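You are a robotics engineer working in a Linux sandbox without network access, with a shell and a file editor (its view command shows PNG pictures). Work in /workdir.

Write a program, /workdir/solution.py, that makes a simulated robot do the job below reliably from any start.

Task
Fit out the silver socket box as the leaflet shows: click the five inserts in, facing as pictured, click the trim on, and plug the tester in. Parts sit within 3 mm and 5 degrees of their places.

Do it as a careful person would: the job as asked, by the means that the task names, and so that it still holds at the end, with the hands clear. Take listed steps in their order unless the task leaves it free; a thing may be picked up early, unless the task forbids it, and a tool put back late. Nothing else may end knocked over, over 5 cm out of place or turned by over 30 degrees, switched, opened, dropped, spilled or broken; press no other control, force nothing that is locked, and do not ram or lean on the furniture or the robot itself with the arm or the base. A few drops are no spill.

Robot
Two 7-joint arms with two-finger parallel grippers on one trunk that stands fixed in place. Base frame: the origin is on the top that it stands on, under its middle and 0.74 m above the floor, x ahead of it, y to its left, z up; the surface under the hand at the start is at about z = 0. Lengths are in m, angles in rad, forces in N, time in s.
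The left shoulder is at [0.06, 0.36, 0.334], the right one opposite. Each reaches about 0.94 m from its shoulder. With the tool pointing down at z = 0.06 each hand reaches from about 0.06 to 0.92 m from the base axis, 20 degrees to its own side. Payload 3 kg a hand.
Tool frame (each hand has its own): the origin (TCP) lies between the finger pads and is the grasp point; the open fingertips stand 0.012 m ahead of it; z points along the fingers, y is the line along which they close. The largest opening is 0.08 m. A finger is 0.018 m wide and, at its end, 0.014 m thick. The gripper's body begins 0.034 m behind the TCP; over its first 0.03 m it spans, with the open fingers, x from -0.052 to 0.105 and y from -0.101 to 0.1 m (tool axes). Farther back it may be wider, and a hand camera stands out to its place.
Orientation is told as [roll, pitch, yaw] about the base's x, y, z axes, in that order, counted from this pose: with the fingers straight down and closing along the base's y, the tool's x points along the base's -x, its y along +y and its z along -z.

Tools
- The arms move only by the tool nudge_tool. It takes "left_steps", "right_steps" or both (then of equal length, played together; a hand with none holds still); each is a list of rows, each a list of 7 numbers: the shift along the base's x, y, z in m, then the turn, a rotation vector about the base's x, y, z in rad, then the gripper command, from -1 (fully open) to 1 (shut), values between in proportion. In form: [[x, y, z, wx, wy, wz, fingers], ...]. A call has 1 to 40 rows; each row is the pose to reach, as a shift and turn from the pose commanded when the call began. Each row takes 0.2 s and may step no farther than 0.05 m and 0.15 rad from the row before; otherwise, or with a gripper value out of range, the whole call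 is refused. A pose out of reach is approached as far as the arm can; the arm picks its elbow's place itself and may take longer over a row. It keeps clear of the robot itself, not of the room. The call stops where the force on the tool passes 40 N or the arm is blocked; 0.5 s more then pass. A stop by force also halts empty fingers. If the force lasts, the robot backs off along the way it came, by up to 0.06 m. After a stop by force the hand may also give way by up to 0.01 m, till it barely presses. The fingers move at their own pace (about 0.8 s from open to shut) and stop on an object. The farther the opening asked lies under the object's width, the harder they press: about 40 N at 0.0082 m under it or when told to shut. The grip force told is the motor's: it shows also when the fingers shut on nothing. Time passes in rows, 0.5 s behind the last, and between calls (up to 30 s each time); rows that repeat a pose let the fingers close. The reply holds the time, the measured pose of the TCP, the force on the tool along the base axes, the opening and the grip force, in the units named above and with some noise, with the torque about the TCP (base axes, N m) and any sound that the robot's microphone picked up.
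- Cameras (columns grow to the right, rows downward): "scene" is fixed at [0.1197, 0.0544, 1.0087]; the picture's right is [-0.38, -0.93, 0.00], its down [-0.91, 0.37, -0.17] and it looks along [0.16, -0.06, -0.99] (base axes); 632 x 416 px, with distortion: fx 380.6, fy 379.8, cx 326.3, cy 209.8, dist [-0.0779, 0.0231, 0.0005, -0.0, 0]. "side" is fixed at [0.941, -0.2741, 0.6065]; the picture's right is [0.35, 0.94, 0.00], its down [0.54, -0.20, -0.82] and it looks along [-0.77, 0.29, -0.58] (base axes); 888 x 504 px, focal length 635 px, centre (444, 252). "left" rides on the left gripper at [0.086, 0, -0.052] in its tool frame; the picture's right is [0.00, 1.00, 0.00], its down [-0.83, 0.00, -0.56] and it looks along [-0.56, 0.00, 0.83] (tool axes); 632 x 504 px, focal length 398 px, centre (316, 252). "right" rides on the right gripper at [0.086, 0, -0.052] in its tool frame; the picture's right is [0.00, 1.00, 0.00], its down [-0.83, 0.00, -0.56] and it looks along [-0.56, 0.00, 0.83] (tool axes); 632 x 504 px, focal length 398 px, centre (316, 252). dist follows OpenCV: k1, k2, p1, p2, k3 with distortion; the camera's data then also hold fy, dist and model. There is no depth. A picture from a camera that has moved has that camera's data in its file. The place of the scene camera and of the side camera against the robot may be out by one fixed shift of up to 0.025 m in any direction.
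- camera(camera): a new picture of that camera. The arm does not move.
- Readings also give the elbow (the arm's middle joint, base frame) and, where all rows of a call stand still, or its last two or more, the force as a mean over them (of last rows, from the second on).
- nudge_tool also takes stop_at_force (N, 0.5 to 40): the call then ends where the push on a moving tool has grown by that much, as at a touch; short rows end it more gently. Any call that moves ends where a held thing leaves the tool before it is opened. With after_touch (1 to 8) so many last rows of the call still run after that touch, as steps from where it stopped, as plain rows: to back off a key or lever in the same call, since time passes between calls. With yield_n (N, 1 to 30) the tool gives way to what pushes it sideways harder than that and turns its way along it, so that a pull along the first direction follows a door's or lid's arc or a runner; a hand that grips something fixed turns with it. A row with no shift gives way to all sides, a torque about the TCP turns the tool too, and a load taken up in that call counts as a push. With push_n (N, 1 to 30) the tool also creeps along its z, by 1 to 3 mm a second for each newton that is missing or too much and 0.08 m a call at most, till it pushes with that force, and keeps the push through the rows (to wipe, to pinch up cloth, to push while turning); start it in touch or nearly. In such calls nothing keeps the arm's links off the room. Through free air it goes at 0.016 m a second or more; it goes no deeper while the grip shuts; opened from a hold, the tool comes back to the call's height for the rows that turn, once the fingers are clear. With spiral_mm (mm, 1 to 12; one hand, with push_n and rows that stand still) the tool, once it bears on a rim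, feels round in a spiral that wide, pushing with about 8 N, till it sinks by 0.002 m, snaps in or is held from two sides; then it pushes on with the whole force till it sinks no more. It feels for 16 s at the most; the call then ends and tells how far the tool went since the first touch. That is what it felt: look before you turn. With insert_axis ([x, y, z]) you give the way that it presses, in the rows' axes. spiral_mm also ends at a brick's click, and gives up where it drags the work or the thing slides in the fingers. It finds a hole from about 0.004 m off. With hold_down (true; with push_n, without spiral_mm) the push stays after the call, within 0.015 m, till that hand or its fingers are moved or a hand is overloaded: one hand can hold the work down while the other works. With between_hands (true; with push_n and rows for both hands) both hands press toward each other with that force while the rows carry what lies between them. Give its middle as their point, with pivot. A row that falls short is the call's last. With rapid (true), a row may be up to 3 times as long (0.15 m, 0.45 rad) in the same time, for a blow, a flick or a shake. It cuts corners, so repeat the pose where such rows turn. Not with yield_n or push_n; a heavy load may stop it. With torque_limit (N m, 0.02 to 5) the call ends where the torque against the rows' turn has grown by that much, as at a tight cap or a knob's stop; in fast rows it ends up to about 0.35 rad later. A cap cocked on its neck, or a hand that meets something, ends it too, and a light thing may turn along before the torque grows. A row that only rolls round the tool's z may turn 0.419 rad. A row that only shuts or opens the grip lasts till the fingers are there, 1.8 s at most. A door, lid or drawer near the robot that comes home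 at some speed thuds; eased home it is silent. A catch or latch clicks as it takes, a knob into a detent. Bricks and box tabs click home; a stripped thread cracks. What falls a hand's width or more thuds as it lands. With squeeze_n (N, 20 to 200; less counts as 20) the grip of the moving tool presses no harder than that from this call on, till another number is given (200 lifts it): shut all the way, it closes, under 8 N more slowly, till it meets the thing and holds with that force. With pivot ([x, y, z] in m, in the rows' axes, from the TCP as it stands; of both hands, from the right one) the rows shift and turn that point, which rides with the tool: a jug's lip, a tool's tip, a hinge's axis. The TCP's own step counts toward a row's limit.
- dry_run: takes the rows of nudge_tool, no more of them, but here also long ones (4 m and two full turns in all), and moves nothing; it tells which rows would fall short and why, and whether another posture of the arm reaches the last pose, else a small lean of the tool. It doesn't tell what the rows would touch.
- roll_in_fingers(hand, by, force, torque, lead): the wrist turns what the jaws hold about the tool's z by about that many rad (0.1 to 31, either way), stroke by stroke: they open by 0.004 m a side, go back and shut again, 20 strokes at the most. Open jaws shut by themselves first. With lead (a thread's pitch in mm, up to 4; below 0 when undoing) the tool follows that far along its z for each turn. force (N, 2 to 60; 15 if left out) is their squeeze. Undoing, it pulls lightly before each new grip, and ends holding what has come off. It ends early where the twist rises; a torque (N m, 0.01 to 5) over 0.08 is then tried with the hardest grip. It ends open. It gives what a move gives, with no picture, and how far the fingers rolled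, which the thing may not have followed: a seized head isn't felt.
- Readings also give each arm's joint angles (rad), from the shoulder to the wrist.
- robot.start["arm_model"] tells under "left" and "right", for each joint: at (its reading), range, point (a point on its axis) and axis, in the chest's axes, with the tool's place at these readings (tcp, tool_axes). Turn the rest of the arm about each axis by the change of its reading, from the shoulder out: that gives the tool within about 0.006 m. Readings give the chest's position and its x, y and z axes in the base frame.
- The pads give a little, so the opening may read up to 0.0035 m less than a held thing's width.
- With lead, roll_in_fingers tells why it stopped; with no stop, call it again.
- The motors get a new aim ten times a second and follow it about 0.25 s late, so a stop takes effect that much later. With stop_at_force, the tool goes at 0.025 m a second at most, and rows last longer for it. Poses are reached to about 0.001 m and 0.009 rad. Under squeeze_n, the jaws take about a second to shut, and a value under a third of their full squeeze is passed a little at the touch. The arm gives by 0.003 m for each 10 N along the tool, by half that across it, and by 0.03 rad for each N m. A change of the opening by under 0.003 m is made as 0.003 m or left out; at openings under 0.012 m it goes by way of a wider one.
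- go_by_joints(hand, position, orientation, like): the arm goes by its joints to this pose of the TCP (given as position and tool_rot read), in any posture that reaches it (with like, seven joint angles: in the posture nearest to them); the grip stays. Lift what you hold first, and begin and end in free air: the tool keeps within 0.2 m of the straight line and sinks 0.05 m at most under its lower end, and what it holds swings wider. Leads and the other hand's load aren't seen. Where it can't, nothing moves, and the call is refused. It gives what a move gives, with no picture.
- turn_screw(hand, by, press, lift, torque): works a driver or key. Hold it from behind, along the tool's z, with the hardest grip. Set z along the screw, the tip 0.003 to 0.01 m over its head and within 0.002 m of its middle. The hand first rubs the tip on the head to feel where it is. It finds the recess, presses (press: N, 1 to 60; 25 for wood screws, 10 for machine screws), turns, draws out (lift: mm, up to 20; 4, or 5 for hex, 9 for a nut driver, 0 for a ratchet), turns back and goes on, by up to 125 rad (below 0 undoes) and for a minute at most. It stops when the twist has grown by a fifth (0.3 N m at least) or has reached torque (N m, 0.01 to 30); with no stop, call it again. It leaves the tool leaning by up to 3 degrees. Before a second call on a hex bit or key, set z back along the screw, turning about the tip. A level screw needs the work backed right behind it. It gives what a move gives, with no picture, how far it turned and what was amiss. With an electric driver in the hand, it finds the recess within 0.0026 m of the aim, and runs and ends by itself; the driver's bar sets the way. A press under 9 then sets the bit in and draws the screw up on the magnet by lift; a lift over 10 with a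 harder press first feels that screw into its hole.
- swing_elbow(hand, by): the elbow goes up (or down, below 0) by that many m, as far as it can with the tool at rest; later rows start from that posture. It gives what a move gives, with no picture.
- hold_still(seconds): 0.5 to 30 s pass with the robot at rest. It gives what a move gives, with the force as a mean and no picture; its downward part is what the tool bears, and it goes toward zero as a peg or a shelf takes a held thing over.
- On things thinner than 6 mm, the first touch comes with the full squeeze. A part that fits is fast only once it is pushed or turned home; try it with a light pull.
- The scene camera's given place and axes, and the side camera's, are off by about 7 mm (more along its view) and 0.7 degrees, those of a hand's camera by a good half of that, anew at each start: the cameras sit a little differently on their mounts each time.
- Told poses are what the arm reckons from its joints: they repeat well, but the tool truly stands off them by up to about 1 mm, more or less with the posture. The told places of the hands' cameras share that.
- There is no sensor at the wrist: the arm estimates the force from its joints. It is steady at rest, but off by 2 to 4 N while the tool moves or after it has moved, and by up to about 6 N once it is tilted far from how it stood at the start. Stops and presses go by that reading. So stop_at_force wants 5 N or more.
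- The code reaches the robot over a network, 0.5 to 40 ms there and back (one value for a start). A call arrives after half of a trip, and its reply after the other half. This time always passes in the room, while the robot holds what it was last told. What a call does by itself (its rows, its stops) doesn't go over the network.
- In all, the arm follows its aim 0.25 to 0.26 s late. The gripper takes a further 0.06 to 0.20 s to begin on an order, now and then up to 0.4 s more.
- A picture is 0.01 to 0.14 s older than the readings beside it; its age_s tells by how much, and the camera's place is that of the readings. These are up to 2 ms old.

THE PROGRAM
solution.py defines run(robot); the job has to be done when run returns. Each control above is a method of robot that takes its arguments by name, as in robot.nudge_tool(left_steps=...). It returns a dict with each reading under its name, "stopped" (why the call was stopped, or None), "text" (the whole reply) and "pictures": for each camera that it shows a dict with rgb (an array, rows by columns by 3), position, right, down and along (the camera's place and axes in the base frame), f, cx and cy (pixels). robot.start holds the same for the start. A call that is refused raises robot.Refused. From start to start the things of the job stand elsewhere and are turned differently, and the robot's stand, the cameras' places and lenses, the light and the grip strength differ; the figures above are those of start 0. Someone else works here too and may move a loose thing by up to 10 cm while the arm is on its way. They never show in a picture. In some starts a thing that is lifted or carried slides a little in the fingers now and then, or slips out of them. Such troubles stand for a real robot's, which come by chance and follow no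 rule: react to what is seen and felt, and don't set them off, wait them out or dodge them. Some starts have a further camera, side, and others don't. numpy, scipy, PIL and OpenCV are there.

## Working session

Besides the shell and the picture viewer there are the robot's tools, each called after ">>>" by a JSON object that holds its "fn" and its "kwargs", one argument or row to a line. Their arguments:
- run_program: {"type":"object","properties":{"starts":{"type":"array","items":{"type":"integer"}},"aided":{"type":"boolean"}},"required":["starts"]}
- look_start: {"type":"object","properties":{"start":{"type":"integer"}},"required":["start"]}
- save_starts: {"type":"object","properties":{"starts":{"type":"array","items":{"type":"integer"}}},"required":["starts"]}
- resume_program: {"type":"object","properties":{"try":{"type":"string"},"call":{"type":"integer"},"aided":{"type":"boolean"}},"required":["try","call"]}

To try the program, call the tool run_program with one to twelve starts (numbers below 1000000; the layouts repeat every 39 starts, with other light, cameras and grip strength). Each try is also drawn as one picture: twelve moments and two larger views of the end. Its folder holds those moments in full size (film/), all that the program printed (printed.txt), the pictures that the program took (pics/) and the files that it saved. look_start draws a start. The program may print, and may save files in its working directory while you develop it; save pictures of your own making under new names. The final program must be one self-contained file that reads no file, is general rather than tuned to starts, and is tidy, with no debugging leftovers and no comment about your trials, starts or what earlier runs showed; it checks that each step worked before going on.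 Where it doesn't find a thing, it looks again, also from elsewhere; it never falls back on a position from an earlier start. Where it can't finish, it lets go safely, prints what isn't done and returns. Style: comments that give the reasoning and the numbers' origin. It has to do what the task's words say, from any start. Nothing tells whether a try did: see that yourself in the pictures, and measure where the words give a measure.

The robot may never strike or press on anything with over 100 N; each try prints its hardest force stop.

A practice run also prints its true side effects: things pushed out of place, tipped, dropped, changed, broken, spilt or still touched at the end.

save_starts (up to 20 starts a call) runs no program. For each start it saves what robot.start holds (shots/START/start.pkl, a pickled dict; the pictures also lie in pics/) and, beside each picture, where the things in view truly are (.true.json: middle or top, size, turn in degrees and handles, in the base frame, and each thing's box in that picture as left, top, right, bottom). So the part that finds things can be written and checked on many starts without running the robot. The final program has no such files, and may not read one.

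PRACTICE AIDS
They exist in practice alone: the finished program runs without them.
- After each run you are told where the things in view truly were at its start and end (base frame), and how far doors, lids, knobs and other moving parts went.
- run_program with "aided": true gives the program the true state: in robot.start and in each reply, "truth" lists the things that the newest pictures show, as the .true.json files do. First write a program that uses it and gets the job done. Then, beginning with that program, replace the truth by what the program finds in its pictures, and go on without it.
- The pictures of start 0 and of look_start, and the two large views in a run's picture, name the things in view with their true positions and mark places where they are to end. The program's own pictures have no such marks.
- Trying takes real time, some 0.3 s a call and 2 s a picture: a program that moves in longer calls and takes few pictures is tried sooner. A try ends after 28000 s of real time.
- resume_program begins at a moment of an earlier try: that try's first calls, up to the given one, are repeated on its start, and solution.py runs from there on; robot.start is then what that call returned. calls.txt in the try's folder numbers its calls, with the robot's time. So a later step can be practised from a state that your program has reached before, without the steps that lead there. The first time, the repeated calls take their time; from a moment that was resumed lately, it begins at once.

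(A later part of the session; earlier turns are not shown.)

```bash
cd /workdir && cat dev/parts/a_head.py dev/parts/b_shapes.py
```

```text
"""Fit out the socket box: five inserts, the trim frame, then the tester.

Every thing is known by its shape and is found by fitting that shape to the edges in the hand
cameras' pictures. A planner picks hand, grip and path against a model of the arms and of what
was seen. Each step is checked by sight and touch and is repeated where it did not take.

Poses are 4 x 4 matrices in the base frame; lengths are in m unless they are multiplied by MM.
"""
import itertools
from collections import namedtuple

import cv2
import numpy as np
from scipy.spatial.transform import Rotation

MM = 0.001
DEG = np.pi / 180
X, Y, Z = np.eye(3)
HANDS = ("left", "right")
SIDE = {"left": 1, "right": -1}
# The tool's axes at roll = pitch = yaw = 0, and the hand camera's place and view in them.
DOWN = np.diag([-1.0, 1.0, -1.0])
CAMERA_AT = np.array([0.086, 0, -0.052])
CAMERA_ALONG = np.array([-0.5625, 0, 0.8268])


# ---------------------------------------------------------------------------------- geometry

def turn(vector):
    return Rotation.from_rotvec(vector).as_matrix()


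def turn_vector(matrix):
    return Rotation.from_matrix(matrix).as_rotvec()


def unit(v):
    return v / np.maximum(np.linalg.norm(v, axis=-1, keepdims=True), 1e-12)


def pose_at(position=(0, 0, 0), axes=np.eye(3)):
    pose = np.eye(4)
    pose[:3, :3], pose[:3, 3] = axes, position
    return pose


def inverse(pose):
    return pose_at(-pose[:3, 3] @ pose[:3, :3], pose[:3, :3].T)


def shifted(pose, shift):
    return pose_at(pose[:3, 3] + shift, pose[:3, :3])


def backed(tool, distance):
    """The tool pose drawn back along its fingers."""
    return shifted(tool, -distance * tool[:3, 2])


def transform(pose, points):
    """Points (n x 3) under one pose or under a stack of poses."""
    return points @ np.swapaxes(pose[..., :3, :3], -1, -2) + pose[..., None, :3, 3]


def offset(start, end):
    """Shift and rotation vector, in base axes, that take one pose to another."""
    return np.r_[end[:3, 3] - start[:3, 3], turn_vector(end[:3, :3] @ start[:3, :3].T)]


def stepped(pose, step):
    return pose_at(pose[:3, 3] + step[:3], turn(step[3:]) @ pose[:3, :3])


def near(a, b, distance, angle):
    step = offset(a, b)
    return np.linalg.norm(step[:3]) <= distance and np.linalg.norm(step[3:]) <= angle


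def line(start, step, count):
    """Evenly spaced poses from just after start to start + step."""
    steps = np.outer(np.arange(1, count + 1) / count, step)
    poses = np.tile(start, (count, 1, 1))
    poses[:, :3, :3] = turn(steps[:, 3:]) @ start[:3, :3]
    poses[:, :3, 3] += steps[:, :3]
    return poses


def grid(*axes):
    return np.array(list(itertools.product(*axes)), float)


class Solids:
    """A set of cuboids, each given as (pose, low corner, high corner)."""

    def __init__(self, cuboids):
        self.cuboids = list(cuboids)
        self.axes = np.array([p[:3, :3] for p, _, _ in self.cuboids]).reshape(-1, 3, 3)
        self.middle = np.array([p[:3, 3] @ p[:3, :3] + np.add(lo, hi) / 2
                                for p, lo, hi in self.cuboids]).reshape(-1, 1, 3)
        self.half = np.array([np.subtract(hi, lo) / 2
                              for _, lo, hi in self.cuboids]).reshape(-1, 1, 3)

    def distance(self, points):
        """Signed distance from each point to the nearest cuboid."""
        flat = points.reshape(-1, 3).T
        nearest = np.full(flat.shape[1], np.inf)
        for axes, middle, half in zip(self.axes, self.middle, self.half):
            beyond = np.abs(axes.T @ flat - middle.T) - half.T
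            outside = np.sqrt((np.maximum(beyond, 0) ** 2).sum(0))
            nearest = np.minimum(nearest, outside + np.minimum(beyond.max(0), 0))
        return nearest.reshape(points.shape[:-1])

    def hide(self, points, eye):
        """Which points have a cuboid between them and the eye (the slab test)."""
        start = points @ self.axes - self.middle
        way = (eye - points) @ self.axes + 1e-12
        a, b = (-self.half - start) / way, (self.half - start) / way
        enter, leave = np.minimum(a, b).max(-1), np.maximum(a, b).min(-1)
        return ((enter < leave) & (leave > 0) & (enter < 1)).any(0)


# ------------------------------------------------------------------------------------ shapes
# Sizes are the parts' own, in mm. Each part's axes are those of the leaflet's view from above:
# x to the right, y away from the reader, z up.

# For each colour, the mix of red, green and blue that drops where an area of that colour ends.
# The mixes for hues add up to nothing, so shadows on the grey bench leave no edge in them.
CHANNELS = {"light": (0.33, 0.33, 0.33), "dark": (-0.33, -0.33, -0.33), "red": (1, -0.5, -0.5),
            "green": (-0.7, 1, -0.3), "blue": (-0.7, -0.3, 1), "yellow": (0.6, 0.4, -1),
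            "wood": (0.8, 0.2, -1), "metal": (0.33, 0.33, 0.33)}
COLOURS = list(CHANNELS)
MIXES = np.array(list(CHANNELS.values()), np.float32)
METAL = COLOURS.index("metal")      # mirrors its surroundings: its edges may rise or drop
# Hue and its tolerance (degrees), and the saturation from which on the colour is certain.
HUES = {"red": (0, 18, 0.4), "green": (140, 35, 0.35), "blue": (222, 20, 0.5),
        "yellow": (43, 12, 0.66), "wood": (32, 12, 0.3)}

# An OUTLINE shows only where the surface turns away from the camera; a BORDER parts two colours
# on one face; a STROKE is a thin printed line.
OUTLINE, BORDER, STROKE = range(3)
EDGE = np.dtype([("point", float, 3), ("along", float, 3), ("face", float, 3),
                 ("other", float, 3), ("radius", float), ("colour", int), ("kind", int),
                 ("detail", bool)])
PATCH = np.dtype([("point", float, 3), ("face", float, 3), ("colour", int)])


def rectangle(x0, x1, y0, y1):
    return np.array([[x0, y0], [x1, y0], [x1, y1], [x0, y1]], float)


def circle(x, y, radius):
    count = int(np.clip(2 * radius, 8, 24))
    angles = np.arange(count) * 2 * np.pi / count
    return [x, y] + radius / np.cos(np.pi / count) * np.c_[np.cos(angles), np.sin(angles)]


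class Shape:
    """A thing as cuboids (its bulk) and as sample points of its edges and colours (its look)."""

    def __init__(self, colour, spacing=4, ups=(Z,), twofold=True):
        self.colour, self.spacing = colour, spacing
        self.ups = ups                  # the own axes that can point up when it lies at rest
        self.twofold = twofold          # it is the same after half a turn about its z
        self.cuboids = []
        self.edges, self.patches = np.zeros(0, EDGE), np.zeros(0, PATCH)

    def edge(self, a, b, face, other, colour, kind=OUTLINE, radius=0.0, detail=False):
        a, b = np.array(a, float), np.array(b, float)
        count = max(1, int(np.linalg.norm(b - a) / self.spacing))
        self.edges = np.append(self.edges, np.array(
            [((a + (b - a) * k / (count + 1)) * MM, unit(b - a), face, other, radius * MM,
              COLOURS.index(colour), kind, detail) for k in range(1, count + 1)], EDGE))

    def paint(self, points, face, colour):
        self.patches = np.append(self.patches, np.array(
            [(p * MM, face, COLOURS.index(colour)) for p in points], PATCH))

    def bulk(self, low, high):
        self.cuboids.append((np.multiply(low, MM), np.multiply(high, MM)))

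    def walls(self, corners, bottom, top, colour, radius=0.0):
        """The outline of an upright prism; corners run anticlockwise, or clockwise for a hole."""
        normals = unit(np.cross(np.c_[np.roll(corners, -1, 0) - corners, np.zeros(4)], Z))
        for k, (a, b) in enumerate(zip(corners, np.roll(corners, -1, 0))):
            self.edge([*a, top], [*b, top], Z, normals[k], colour, radius=radius)
            self.edge([*a, bottom], [*b, bottom], -Z, normals[k], colour, radius=radius)
            if np.cross(normals[k - 1], normals[k])[2] > 0:
                self.edge([*a, bottom], [*a, top], normals[k - 1], normals[k], colour,
                          radius=radius)

    def block(self, low, high, colour, radius=0.0):
        self.bulk(low, high)
        a, b = np.add(low, radius), np.subtract(high, radius)
        self.walls(rectangle(a[0], b[0], a[1], b[1]), a[2], b[2], colour, radius)
        counts = np.maximum(1, np.subtract(high, low) // 8).astype(int)
        spans = [lo + (hi - lo) * (np.arange(n) + 0.5) / n for lo, hi, n in zip(low, high, counts)]
        for axis in range(3):
            for sign, level in ((-1, low[axis]), (1, high[axis])):
                points = grid(*spans[:axis], [level], *spans[axis + 1:])
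                self.paint(points, sign * np.eye(3)[axis], colour)

    def mark(self, corners, level, colour, kind=BORDER):
        """Something printed on, or cut into, the top face."""
        for a, b in zip(corners, np.roll(corners, -1, 0)):
            outward = unit(np.cross([*(b - a), 0], Z))
            self.edge([*a, level], [*b, level], Z, outward, colour, kind, detail=True)
        if kind == BORDER:
            covered = [p["face"][2] > 0 and cv2.pointPolygonTest(
                corners.astype(np.float32), tuple(p["point"][:2] / MM), True) > -1
                for p in self.patches]
            self.patches = self.patches[~np.array(covered, bool)]

    def placed(self, pose, grow=0.0):
        return [(pose, low - grow, high + grow) for low, high in self.cuboids]

    def corners(self):
        return np.vstack([grid(*zip(low, high)) for low, high in self.cuboids])

    def resting(self, place, axes, floor=0.0):
        """The pose with these axes whose lowest corner is on the floor."""
        return pose_at([*place[:2], floor - (self.corners() @ axes[2]).min()], axes)


def insert_shape(colour, marks, twofold=False):
    shape = Shape(colour, ups=(Z, X, -X, Y, -Y, -Z), twofold=twofold)
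    shape.block((-22.5, -22.5, 11), (22.5, 22.5, 19), colour, radius=0.8)
    shape.block((-20.25, -20.25, -19), (20.25, 20.25, 11), "dark", radius=0.8)
    for corners, *look in marks:
        shape.mark(corners, 19, *look)
    return shape


def tester_shape():
    shape = Shape("yellow", ups=(Y, X, -Z))
    shape.block((-20, -18, -17.5), (20, 18, 17.5), "yellow", radius=3)
    for x in (-9.5, 9.5):
        shape.bulk((x - 2, -2, -37.5), (x + 2, 2, -17.5))
        for side, front in itertools.product((X, -X), (Y, -Y)):
            shape.edge((x, 0, -38), (x, 0, -17.5), side, front, "metal", radius=2, detail=True)
    for x in (-9, 0, 9):
        shape.mark(circle(x, 0, 3), 17.5, "dark")
    return shape


PITCH = 52          # from bay to bay
BAYS = PITCH * np.arange(-2, 3)


def trim_shape():
    shape = Shape("dark", spacing=8)
    shape.walls(rectangle(-136, 136, -29, 29), -4, 4, "dark")
    for x in BAYS:
        shape.walls(rectangle(x - 23.2, x + 23.2, -23.2, 23.2)[::-1], -4, 4, "dark")
    for y in (-26.1, 26.1):
        shape.bulk((-136, y - 2.9, -4), (136, y + 2.9, 4))
        shape.paint(grid(np.linspace(-130, 130, 16), [y], [4]), Z, "dark")
    for x0, x1 in zip(np.r_[-136, BAYS + 23.2], np.r_[BAYS - 23.2, 136]):
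        shape.bulk((x0, -23.2, -4), (x1, 23.2, 4))
        shape.paint(grid([(x0 + x1) / 2], [-12, 0, 12], [4]), Z, "dark")
    return shape


def box_shape():
    """Its origin is the middle of its top face."""
    shape = Shape("light", spacing=7)
    shape.bulk((-146, -30.5, -42), (146, 30.5, 0))
    shape.bulk((-170, -12, -42), (170, 12, -36))
    for x in BAYS:
        shape.mark(rectangle(x - 20.75, x + 20.75, -20.75, 20.75), 0, "dark")
    shape.paint(grid(np.linspace(-130, 130, 11), [-25, 25], [0]), Z, "light")
    shape.paint(grid(BAYS, [-8, 0, 8], [0]), Z, "dark")
    return shape


def stand_shape():
    shape = Shape("wood", spacing=5)
    shape.block((-30, -26, -12.5), (30, 26, 12.5), "wood")
    shape.mark(rectangle(-30, 30, -4.5, 4.5), 12.5, "dark")
    return shape


HOLES = [(circle(x, 0, 3.1), "dark") for x in (-9.5, 9.5)]
INSERTS = ("red insert", "white insert", "black insert", "blue insert", "green insert")
SHAPES = {
    "red insert": insert_shape("red", [(circle(0, 5.7, 8.2), "light"),
                                       (rectangle(-13.5, 13.5, -15.7, -9.6), "light")]),
    "white insert": insert_shape("light", HOLES + [(circle(0, 0, 18.1), "dark", STROKE)], True),
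    "black insert": insert_shape("dark", HOLES + [(circle(0, 0, 18.1), "light", STROKE)], True),
    "blue insert": insert_shape("blue", [(rectangle(-16.4, -3.5, 4.6, 11.1), "dark"),
                                         (rectangle(3.5, 16.4, 4.6, 11.1), "dark"),
                                         (rectangle(-4.2, 4.2, -10, -7), "dark")]),
    "green insert": insert_shape("green", [
        (rectangle(-14.3, 14.3, 9.9, 17.2), "light"),
        (np.array([[-7.2, 2.7], [-7.2, -8.2], [-3.1, -8.2], [-3.1, -12.6], [3.1, -12.6],
                   [3.1, -8.2], [7.2, -8.2], [7.2, 2.7]]), "dark")]),
    "tester": tester_shape(), "trim": trim_shape(), "box": box_shape(), "stand": stand_shape()}
BOX_TOP = 42 * MM
FACE_TOP = BOX_TOP + 8 * MM     # face plates and trim are equally thick and lie on the box
FACING = turn(-90 * DEG * Z)    # the leaflet's axes for a reader who stands where the robot does

# The leaflet is an A3 board that leans back at 62 degrees. It is located, as an obstacle, by its
# step numbers and drawings: mm to the right of its middle and up from its foot.
LEAN = turn(62 * DEG * X)
INK = MM * np.array(
    [(x, 259, 0) for x in (-190, -110, -53, -30, 50, 106, 130, 187)]
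    + [(x, 204, 0) for x in (-157, -77, 82, 163)]
    + [(x, 126, 0) for x in (-190, -132, -110, -29, 29)]
    + [(-157, 66, 0), (4, 69, 0), (61, 77, 0), (86, 73, 0), (111, 68, 0)]
    + [(x, 67, 0) for x in (141, 166, 191)]) @ LEAN.T
```

```bash
cd /workdir && cat dev/parts/c_vision.py
```

```text
# ------------------------------------------------------------------------------------- sight

Fit = namedtuple("Fit", "score pose")
NOTHING = Fit(0.0, None)
# How far a fit may leave its first guess: shifts, then turns.
LEVEL = np.array([0.02, 0.02, 0.4 * MM, 0.2 * DEG, 0.2 * DEG, 0.5])
LOOSE = np.array([0.02, 0.02, 0.01, 0.2, 0.2, 0.5])


def ramp(value, zero, one):
    return np.clip((value - zero) / (one - zero), 0, 1)


def best_of(fits):
    return max(fits, key=lambda fit: fit.score, default=NOTHING)


class Camera:
    """What is learnt about a hand camera: its error on its mount, and its colour for the bench."""

    def __init__(self):
        self.mount, self.grey = np.eye(4), None


class View:
    """One picture of a hand camera, with its colours given as shares of the bench's."""

    def __init__(self, picture, camera, tool, gap):
        rgb = picture["rgb"].astype(np.float32)
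        if camera.grey is None:
            camera.grey = np.median(rgb.reshape(-1, 3), axis=0)
        self.camera, self.rgb, self.f = camera, rgb / camera.grey, picture["f"]
        # The told centre counts from the corner of the first pixel, an array from its middle.
        self.centre = np.array([picture["cx"], picture["cy"]]) - 0.5
        self.size = np.array(rgb.shape[1::-1])
        axes = np.array([picture["right"], picture["down"], picture["along"]]).T
        self.told = pose_at(picture["position"], turn(turn_vector(axes)))
        self.fingers = [(tool @ pose_at(sign * gap / 2 * Y, np.diag([sign, sign, 1])),
                         np.multiply(low, MM), np.multiply(high, MM)) for sign in (1, -1)
                        for low, high in (((-10.5, -1, -8), (10.5, 16, 13.5)),
                                          ((-12, 5, -45), (12, 27, -6)))]
        self.likeness = self._likeness(cv2.GaussianBlur(self.rgb, (0, 0), 1))

    @staticmethod
    def _likeness(rgb):
        """For each colour, how well each pixel agrees with it (0 to 1)."""
        hue, saturation, value = cv2.split(cv2.cvtColor(rgb, cv2.COLOR_RGB2HSV))
        maps = {name: ramp(np.abs((hue - middle + 180) % 360 - 180), 1.5 * width, width)
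                * ramp(saturation, full - 0.18, full) * ramp(saturation * value, 0.06, 0.14)
                for name, (middle, width, full) in HUES.items()}
        maps["wood"] *= ramp(saturation, 0.68, 0.55)
        maps["light"] = ramp(value, 0.9, 1.25) * ramp(saturation, 0.4, 0.25)
        maps["dark"] = ramp(value, 0.85, 0.6) * ramp(saturation * value, 0.3, 0.18)
        maps["metal"] = np.zeros_like(value)
        return np.array([maps[name] for name in COLOURS], np.float32)

    @property
    def pose(self):
        return self.told @ self.camera.mount

    @property
    def eye(self):
        return self.pose[:3, 3]

    def project(self, points):
        local = (points - self.eye) @ self.pose[:3, :3]
        return self.centre + self.f * local[..., :2] / np.maximum(local[..., 2:], MM)

    def shows(self, points, cuboids=()):
        pixels = self.project(points)
        inside = ((pixels > 4) & (pixels < self.size - 5)).all(-1)
        return inside & ~Solids([*self.fingers, *cuboids]).hide(points, self.eye)

    @staticmethod
    def sample(image, pixels):
        flat = np.clip(pixels, -9, 9999).astype(np.float32).reshape(len(pixels), -1, 2)
        values = cv2.remap(image, flat, None, cv2.INTER_LINEAR, borderMode=cv2.BORDER_REPLICATE)
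        return values.reshape(pixels.shape[:-1] + image.shape[2:])


def edges_of(shape, pose, eye):
    """The edge samples that face the eye, in the base frame; "other" points across the edge."""
    own_eye = transform(inverse(pose), eye[None])[0]
    edges = shape.edges.copy()
    sight = unit(own_eye - edges["point"])
    first, second = (edges["face"] * sight).sum(1), (edges["other"] * sight).sum(1)
    outline = edges["kind"] == OUTLINE
    across = unit(np.cross(edges["along"], sight))
    outward = edges["other"] + outline[:, None] * edges["face"]
    edges["other"] = across * np.sign((across * outward).sum(1, keepdims=True))
    edges["point"] += edges["radius"][:, None] * edges["other"]
    edges = edges[np.where(outline, first * second < 0, first > 0.15)]
    edges = edges[~Solids(shape.placed(np.eye(4), -1.3 * MM)).hide(edges["point"], own_eye)]
    edges["point"] = transform(pose, edges["point"])
    for key in ("along", "other"):
        edges[key] = edges[key] @ pose[:3, :3].T
    return edges


def patches_of(shape, pose, eye):
    """The colour samples that face the eye, and the share of area that each stands for."""
    own_eye = transform(inverse(pose), eye[None])[0]
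    weight = (shape.patches["face"] * unit(own_eye - shape.patches["point"])).sum(1)
    keep = weight > 0.15
    keep[keep] = ~Solids(shape.placed(np.eye(4), -0.3 * MM)).hide(shape.patches["point"][keep],
                                                                  own_eye)
    patches = shape.patches[keep]
    patches["point"] = transform(pose, patches["point"])
    return patches, weight[keep]


Match = namedtuple("Match", "edges gradient miss trust")


def match(view, shape, pose, others, reach):
    """Look across each expected edge, up to reach pixels, for the edge in the picture.

    Gives for each sample the pixels that it moves per metre, how many pixels away the picture's
    edge lies, and how clear that is (0 to 1)."""
    edges = edges_of(shape, pose, view.eye)
    edges = edges[view.shows(edges["point"], others)]
    if not len(edges):
        return Match(edges, np.zeros((0, 3)), np.zeros(0), np.zeros(0))
    pixels = view.project(edges["point"])
    flow = (view.project(edges["point"][:, None] + 1e-5 * np.eye(3)) - pixels[:, None]) / 1e-5
    along = unit((edges["along"][..., None] * flow).sum(1))
    across = along[:, ::-1] * [1, -1]
    across *= np.sign(((edges["other"][..., None] * flow).sum(1) * across).sum(1, keepdims=True))
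    steps = np.arange(-np.ceil(reach) - 3, np.ceil(reach) + 3.1, 0.5)
    strips = (pixels[:, None, None] + steps[:, None, None] * across[:, None, None]
              + np.arange(-1.5, 2)[:, None] * along[:, None, None])
    profile = (view.sample(view.rgb, strips).mean(2) * MIXES[edges["colour"]][:, None]).sum(2)
    slope = np.gradient(cv2.GaussianBlur(profile, (11, 1), 1.4), 0.5, axis=1)
    response = np.where((edges["kind"] == STROKE)[:, None], -np.gradient(slope, 0.5, axis=1),
                        np.where((edges["colour"] == METAL)[:, None], np.abs(slope), -slope))
    before, here, after = response[:, 4:-6], response[:, 5:-5], response[:, 6:-4]
    steps = steps[5:-5]
    peaks = np.where((here >= before) & (here > after), np.maximum(here, 0), 0)
    pick = np.arange(len(edges)), (peaks * np.exp(-1.5 * (steps / reach) ** 2)).argmax(1)
    bend = np.minimum(before[pick] - 2 * here[pick] + after[pick], -1e-9)
    miss = steps[pick[1]] + np.clip(0.25 * (before[pick] - after[pick]) / bend, -0.5, 0.5)
    # The cameras' grain makes slopes of up to about 0.01 a pixel.
    return Match(edges, (flow * across[:, None]).sum(2), miss, ramp(peaks[pick], 0.01, 0.035))


def equations(found, centre, reach):
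    """Weighted rows that tie a small shift, and turn about the centre, to the edges' misses."""
    weight = np.sqrt(found.trust) / (1 + (found.miss / (0.5 * reach)) ** 2)
    rows = np.c_[found.gradient, np.cross(found.edges["point"] - centre, found.gradient)]
    return rows * weight[:, None], found.miss * weight


def reaches(view, pose, doubt):
    """Ever shorter search widths, in pixels, for a pose that may be out by doubt."""
    first = doubt * view.f / np.linalg.norm(pose[:3, 3] - view.eye)
    return np.r_[np.geomspace(max(first, 3), 2, 5), 2]


def refine(views, shape, guess, others=(), slack=LEVEL, axes=np.eye(3), doubt=3 * MM):
    """Gauss-Newton fit of the pose to the edges; slack is given along the axes."""
    pose, prior = guess, np.kron(np.eye(2), axes.T) / slack[:, None]
    for widths in zip(*[reaches(view, guess, doubt) for view in views]):
        parts = [equations(match(view, shape, pose, others, reach), pose[:3, 3], reach)
                 for view, reach in zip(views, widths)]
        rows, wanted = map(np.concatenate, zip((prior, prior @ offset(pose, guess)), *parts))
        pose = stepped(pose, np.linalg.solve(rows.T @ rows, rows.T @ wanted))
    return Fit(agreement(views, shape, pose, others), pose)


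def colour_agreement(views, shape, pose, others):
    """How well the colours agree (0 to 1), and the largest share of the thing that a view shows."""
    total = count = share = 0.0
    for view in views:
        patches, weight = patches_of(shape, pose, view.eye)
        shown = weight * view.shows(patches["point"], others)
        columns, rows = np.clip(view.project(patches["point"]).round(), 0, view.size - 1).T
        total += shown @ view.likeness[patches["colour"], rows.astype(int), columns.astype(int)]
        count += shown.sum()
        share = max(share, shown.sum() / max(weight.sum(), 1e-9))
    return total / max(count, 1e-9), share


def agreement(views, shape, pose, others=()):
    """How well outline, details and colours agree with the pictures (0 to 1)."""
    hits, detail = [], []
    for view in views:
        # Shapes and poses are good to about 0.6 mm, edges to about a pixel.
        tolerance = np.hypot(0.9, 0.6 * MM * view.f / np.linalg.norm(pose[:3, 3] - view.eye))
        found = match(view, shape, pose, others, 2 * tolerance)
        hits.append(found.trust * np.exp(-0.5 * (found.miss / tolerance) ** 2))
        detail.append(found.edges["detail"])
    hits, detail = np.concatenate(hits), np.concatenate(detail)
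    colours, share = colour_agreement(views, shape, pose, others)
    weight = 1.0 + detail
    return hits @ weight / (weight.sum() + 2) * np.sqrt(colours) * ramp(share, 0.1, 0.4)


def turns_with(ups, step, span=360):
    """Axes for a thing that has one of the ups on top, for every heading."""
    tips = [Rotation.align_vectors([Z], [up])[0].as_matrix() for up in ups]
    return [turn(yaw * DEG * Z) @ tip for tip in tips for yaw in np.arange(0, span, step)]


def search(view, shape, turns, place, radius, cell, others=(), floor=0.0):
    """Slide the shape, in each of the turns, over a plan view about the place; best first."""
    poses = [shape.resting(place, axes, floor) for axes in turns]
    level = transform(poses[0], shape.corners())[:, 2].max()
    slide = int(radius / cell)
    spread = int((np.linalg.norm(shape.corners(), axis=1).max() + 0.035) / cell)
    span = np.arange(-slide - spread, slide + spread + 1) * cell
    points = grid(place[0] + span, place[1] + span, [level])
    pixels = view.project(points).reshape(len(span), len(span), 2)
    shown = view.shows(points, others).reshape(len(span), len(span))
    plan = view.sample(cv2.GaussianBlur(view.rgb, (0, 0), 0.8), pixels)
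    # Sixteen maps a colour for its edges by direction, and one for the colour itself. What is
    # hidden speaks neither for nor against a pose.
    maps = np.zeros((len(COLOURS), 17) + shown.shape, np.float32)
    for colour in {*shape.edges["colour"], *shape.patches["colour"]}:
        slopes = np.array(np.gradient(plan @ MIXES[colour]))
        steepness = np.hypot(*slopes) + 1e-6
        for k in range(16):
            drop = -(np.cos(k * np.pi / 8) * slopes[0] + np.sin(k * np.pi / 8) * slopes[1])
            drop = np.abs(drop) if colour == METAL else drop
            maps[colour, k] = cv2.blur(ramp(drop, 0.02, 0.07) * (drop / steepness) ** 4, (2, 2))
        maps[colour, 16] = view.sample(view.likeness[colour], pixels)
    maps[..., ~shown] = 0.3
    windows = np.lib.stride_tricks.sliding_window_view(maps, (2 * slide + 1,) * 2, axis=(2, 3))
    eye = view.eye

    def on_plan(points):
        return eye[:2] + (points - eye)[:, :2] * (level - eye[2]) / (points - eye)[:, 2:]

    def cells(points):
        found = np.round((on_plan(points) - place[:2]) / cell).astype(int)
        return tuple(np.clip(found + spread, 0, 2 * spread).T)

    fits = []
    for pose in poses:
        edges, (patches, weight) = edges_of(shape, pose, eye), patches_of(shape, pose, eye)
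        if not len(edges) or not len(patches):
            continue
        at = on_plan(edges["point"])
        across = (on_plan(edges["point"] + 1e-4 * edges["along"]) - at)[:, ::-1] * [1, -1]
        outward = on_plan(edges["point"] + 1e-4 * edges["other"]) - at
        across *= np.sign((across * outward).sum(1, keepdims=True))
        way = np.round(np.arctan2(across[:, 1], across[:, 0]) * 8 / np.pi).astype(int) % 16
        total = windows[(edges["colour"], way, *cells(edges["point"]))].mean(0)
        total = total + np.tensordot((weight / weight.sum()).astype(np.float32),
                                     windows[(patches["colour"], 16, *cells(patches["point"]))], 1)
        best = np.array(np.unravel_index(total.argmax(), total.shape))
        fits.append(Fit(total.max() / 2, shifted(pose, np.r_[(best - slide) * cell, 0])))
    return sorted(fits, key=lambda fit: -fit.score)


def distinct(fits, count):
    kept = []
    for fit in fits:
        if not any(near(fit.pose, other.pose, 0.01, 22 * DEG) for other in kept):
            kept.append(fit)
            if len(kept) == count:
                break
    return kept


def spots(view, colour, others, least, level=0.03):
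    """Places on the bench where a part-sized area has more of the colour than its surroundings."""
    xs, ys = np.arange(-0.08, 0.75, 4 * MM), np.arange(-0.72, 0.72, 4 * MM)
    points = grid(xs, ys, [level]).reshape(len(xs), len(ys), 3)
    pixels = view.project(points)
    plan = view.sample(view.likeness[COLOURS.index(colour)], pixels)
    if colour == "light":
        # Under a lamp the bench is as light as a white part is elsewhere, but over a wider area.
        light = view.sample(cv2.blur(view.rgb, (3, 3)), pixels).min(2) + 0.01
        bench = np.maximum(cv2.morphologyEx(light, cv2.MORPH_OPEN, np.ones((19, 19))), 0.6)
        plan = ramp(light / bench, 1.15, 1.6)
    plan[plan > 0] *= view.shows(points[plan > 0], others)
    plan = cv2.blur(plan, (9, 9)) - 0.6 * cv2.blur(plan, (25, 25))
    places = []
    while plan.max() > least and len(places) < 3:
        i, j = np.unravel_index(plan.argmax(), plan.shape)
        places.append((plan[i, j], points[i, j]))
        plan[max(i - 10, 0):i + 11, max(j - 10, 0):j + 11] = 0
    return places


def settle_facing(views, shape, fit, others, slack):
    """The outlines are nearly the same after quarter turns: let marks and pins decide."""
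    upright = np.eye(3)[np.abs(fit.pose[2, :3]).argmax()]
    axis = upright if shape is SHAPES["tester"] else Z
    return best_of([fit] + [refine(views, shape, fit.pose @ pose_at(axes=turn(k * DEG * axis)),
                                   others, slack) for k in (90, 180, 270)])


def find_resting(view, shape, place, others, ups, floor=0.0):
    fits = search(view, shape, turns_with(ups, 10), place, 0.03, 1.5 * MM, others, floor)
    fit = best_of(refine([view], shape, f.pose, others) for f in distinct(fits, 3))
    return settle_facing([view], shape, fit, others, LEVEL) if fit.score > 0.3 else fit


def find_tumbled(view, shape, place, others, floor=0.0):
    """For a thing that leans on something: any of 60 evenly spread own directions may be up."""
    heights, angles = np.linspace(-1, 1, 60), np.arange(60) * np.pi * (3 - np.sqrt(5))
    ups = np.c_[np.sqrt(1 - heights ** 2)[:, None] * np.c_[np.cos(angles), np.sin(angles)], heights]
    turns = turns_with([*shape.ups, *ups], 15)
    fits = search(view, shape, turns, place, 0.027, 1.8 * MM, others, floor)
    fits = [refine([view], shape, f.pose, others, LOOSE, doubt=5 * MM) for f in distinct(fits, 16)]
    if not fits:
        return NOTHING
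    fit = refine([view], shape, best_of(fits).pose, others, LOOSE)
    return settle_facing([view], shape, fit, others, LOOSE)


def find_long(views, shape, turns, others=(), floor=0.0):
    """Search the whole work area for the box or the trim."""
    return best_of(refine([view], shape, fit.pose, others, doubt=6 * MM) for view in views
                   for fit in search(view, shape, turns, (0.33, 0), 0.33, 3 * MM, others, floor)[:3])


def find_leaflet(views):
    """The pose of the middle of the leaflet's foot, by where its print shows as dark blots."""
    blots = []
    for view in views:
        grey = np.log(view.rgb.mean(2) + 0.05)
        paper = cv2.morphologyEx(cv2.blur(grey, (3, 3)), cv2.MORPH_CLOSE, np.ones((35, 35)))
        ink = ramp(paper - grey, 0.25, 0.6).astype(np.float32)
        blots.append(cv2.GaussianBlur(ink, (0, 0), 5) - cv2.GaussianBlur(ink, (0, 0), 16))

    def best(trials):
        points = INK @ (turn(trials[:, 2:] * Z) @ FACING).swapaxes(1, 2)
        points = (points + trials[:, None] * [1, 1, 0]).swapaxes(0, 1)
        total = count = 0
        for view, blot in zip(views, blots):
            shown = np.array([view.shows(row) for row in points])
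            total = total + (view.sample(blot, view.project(points)) * shown).sum(0)
            count = count + shown.sum(0)
        score = total / (count + 10)
        return score.max(), trials[score.argmax()]

    _, trial = best(grid(np.arange(0.38, 0.68, 0.01), np.arange(-0.4, 0.44, 0.01),
                         np.arange(-20, 21, 4) * DEG))
    for step in (3 * MM, MM):
        score, trial = best(trial + grid(*[np.arange(-4, 5)] * 3) * [step, step, 4 * step])
    return Fit(score, pose_at([*trial[:2], 0], turn(trial[2] * Z) @ FACING))


def find_about(view, shape, guess, others=(), slack=LEVEL):
    """Fit a thing whose turn is known, and its place to within 2 cm."""
    floor = transform(guess, shape.corners())[:, 2].min()
    fits = search(view, shape, [guess[:3, :3]], guess[:3, 3], 0.02, 1.5 * MM, others, floor)
    return refine([view], shape, fits[0].pose if fits else guess, others, slack)


def calibrate(views, box):
    """Fit the box's pose and the camera's error on its mount to views from several sides.

    The mount's error turns with the hand while the box stays, which tells the two apart."""
    camera, shape, guess = views[0].camera, SHAPES["box"], box
    # A hand camera is out by about 4 mm and 0.4 degrees; the box is screwed flat to the bench.
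    prior = np.diag(1 / np.r_[0.02, 0.02, 0.02 * MM, 0.02 * DEG, 0.02 * DEG, 0.1,
                              [4 * MM] * 3, [0.4 * DEG] * 3])
    seen = [find_about(view, shape, box, slack=LOOSE).pose for view in views]
    for reach in (3, 4, 3, 2, 2):
        parts = [(prior, prior @ np.r_[offset(box, guess), offset(camera.mount, np.eye(4))])]
        for view, pose in zip(views, seen):
            found = match(view, shape, pose, (), reach)
            rows, wanted = equations(found, pose[:3, 3], reach)
            own = equations(found, view.eye, reach)[0] @ np.kron(np.eye(2), view.told[:3, :3])
            parts.append((np.c_[rows, -own], wanted + rows @ offset(box, pose)))
        rows, wanted = map(np.concatenate, zip(*parts))
        step = np.linalg.solve(rows.T @ rows, rows.T @ wanted)
        box, camera.mount = stepped(box, step[:6]), stepped(camera.mount, step[6:])
        seen = [box] * len(views)
    return Fit(agreement(views, shape, box), box)
```

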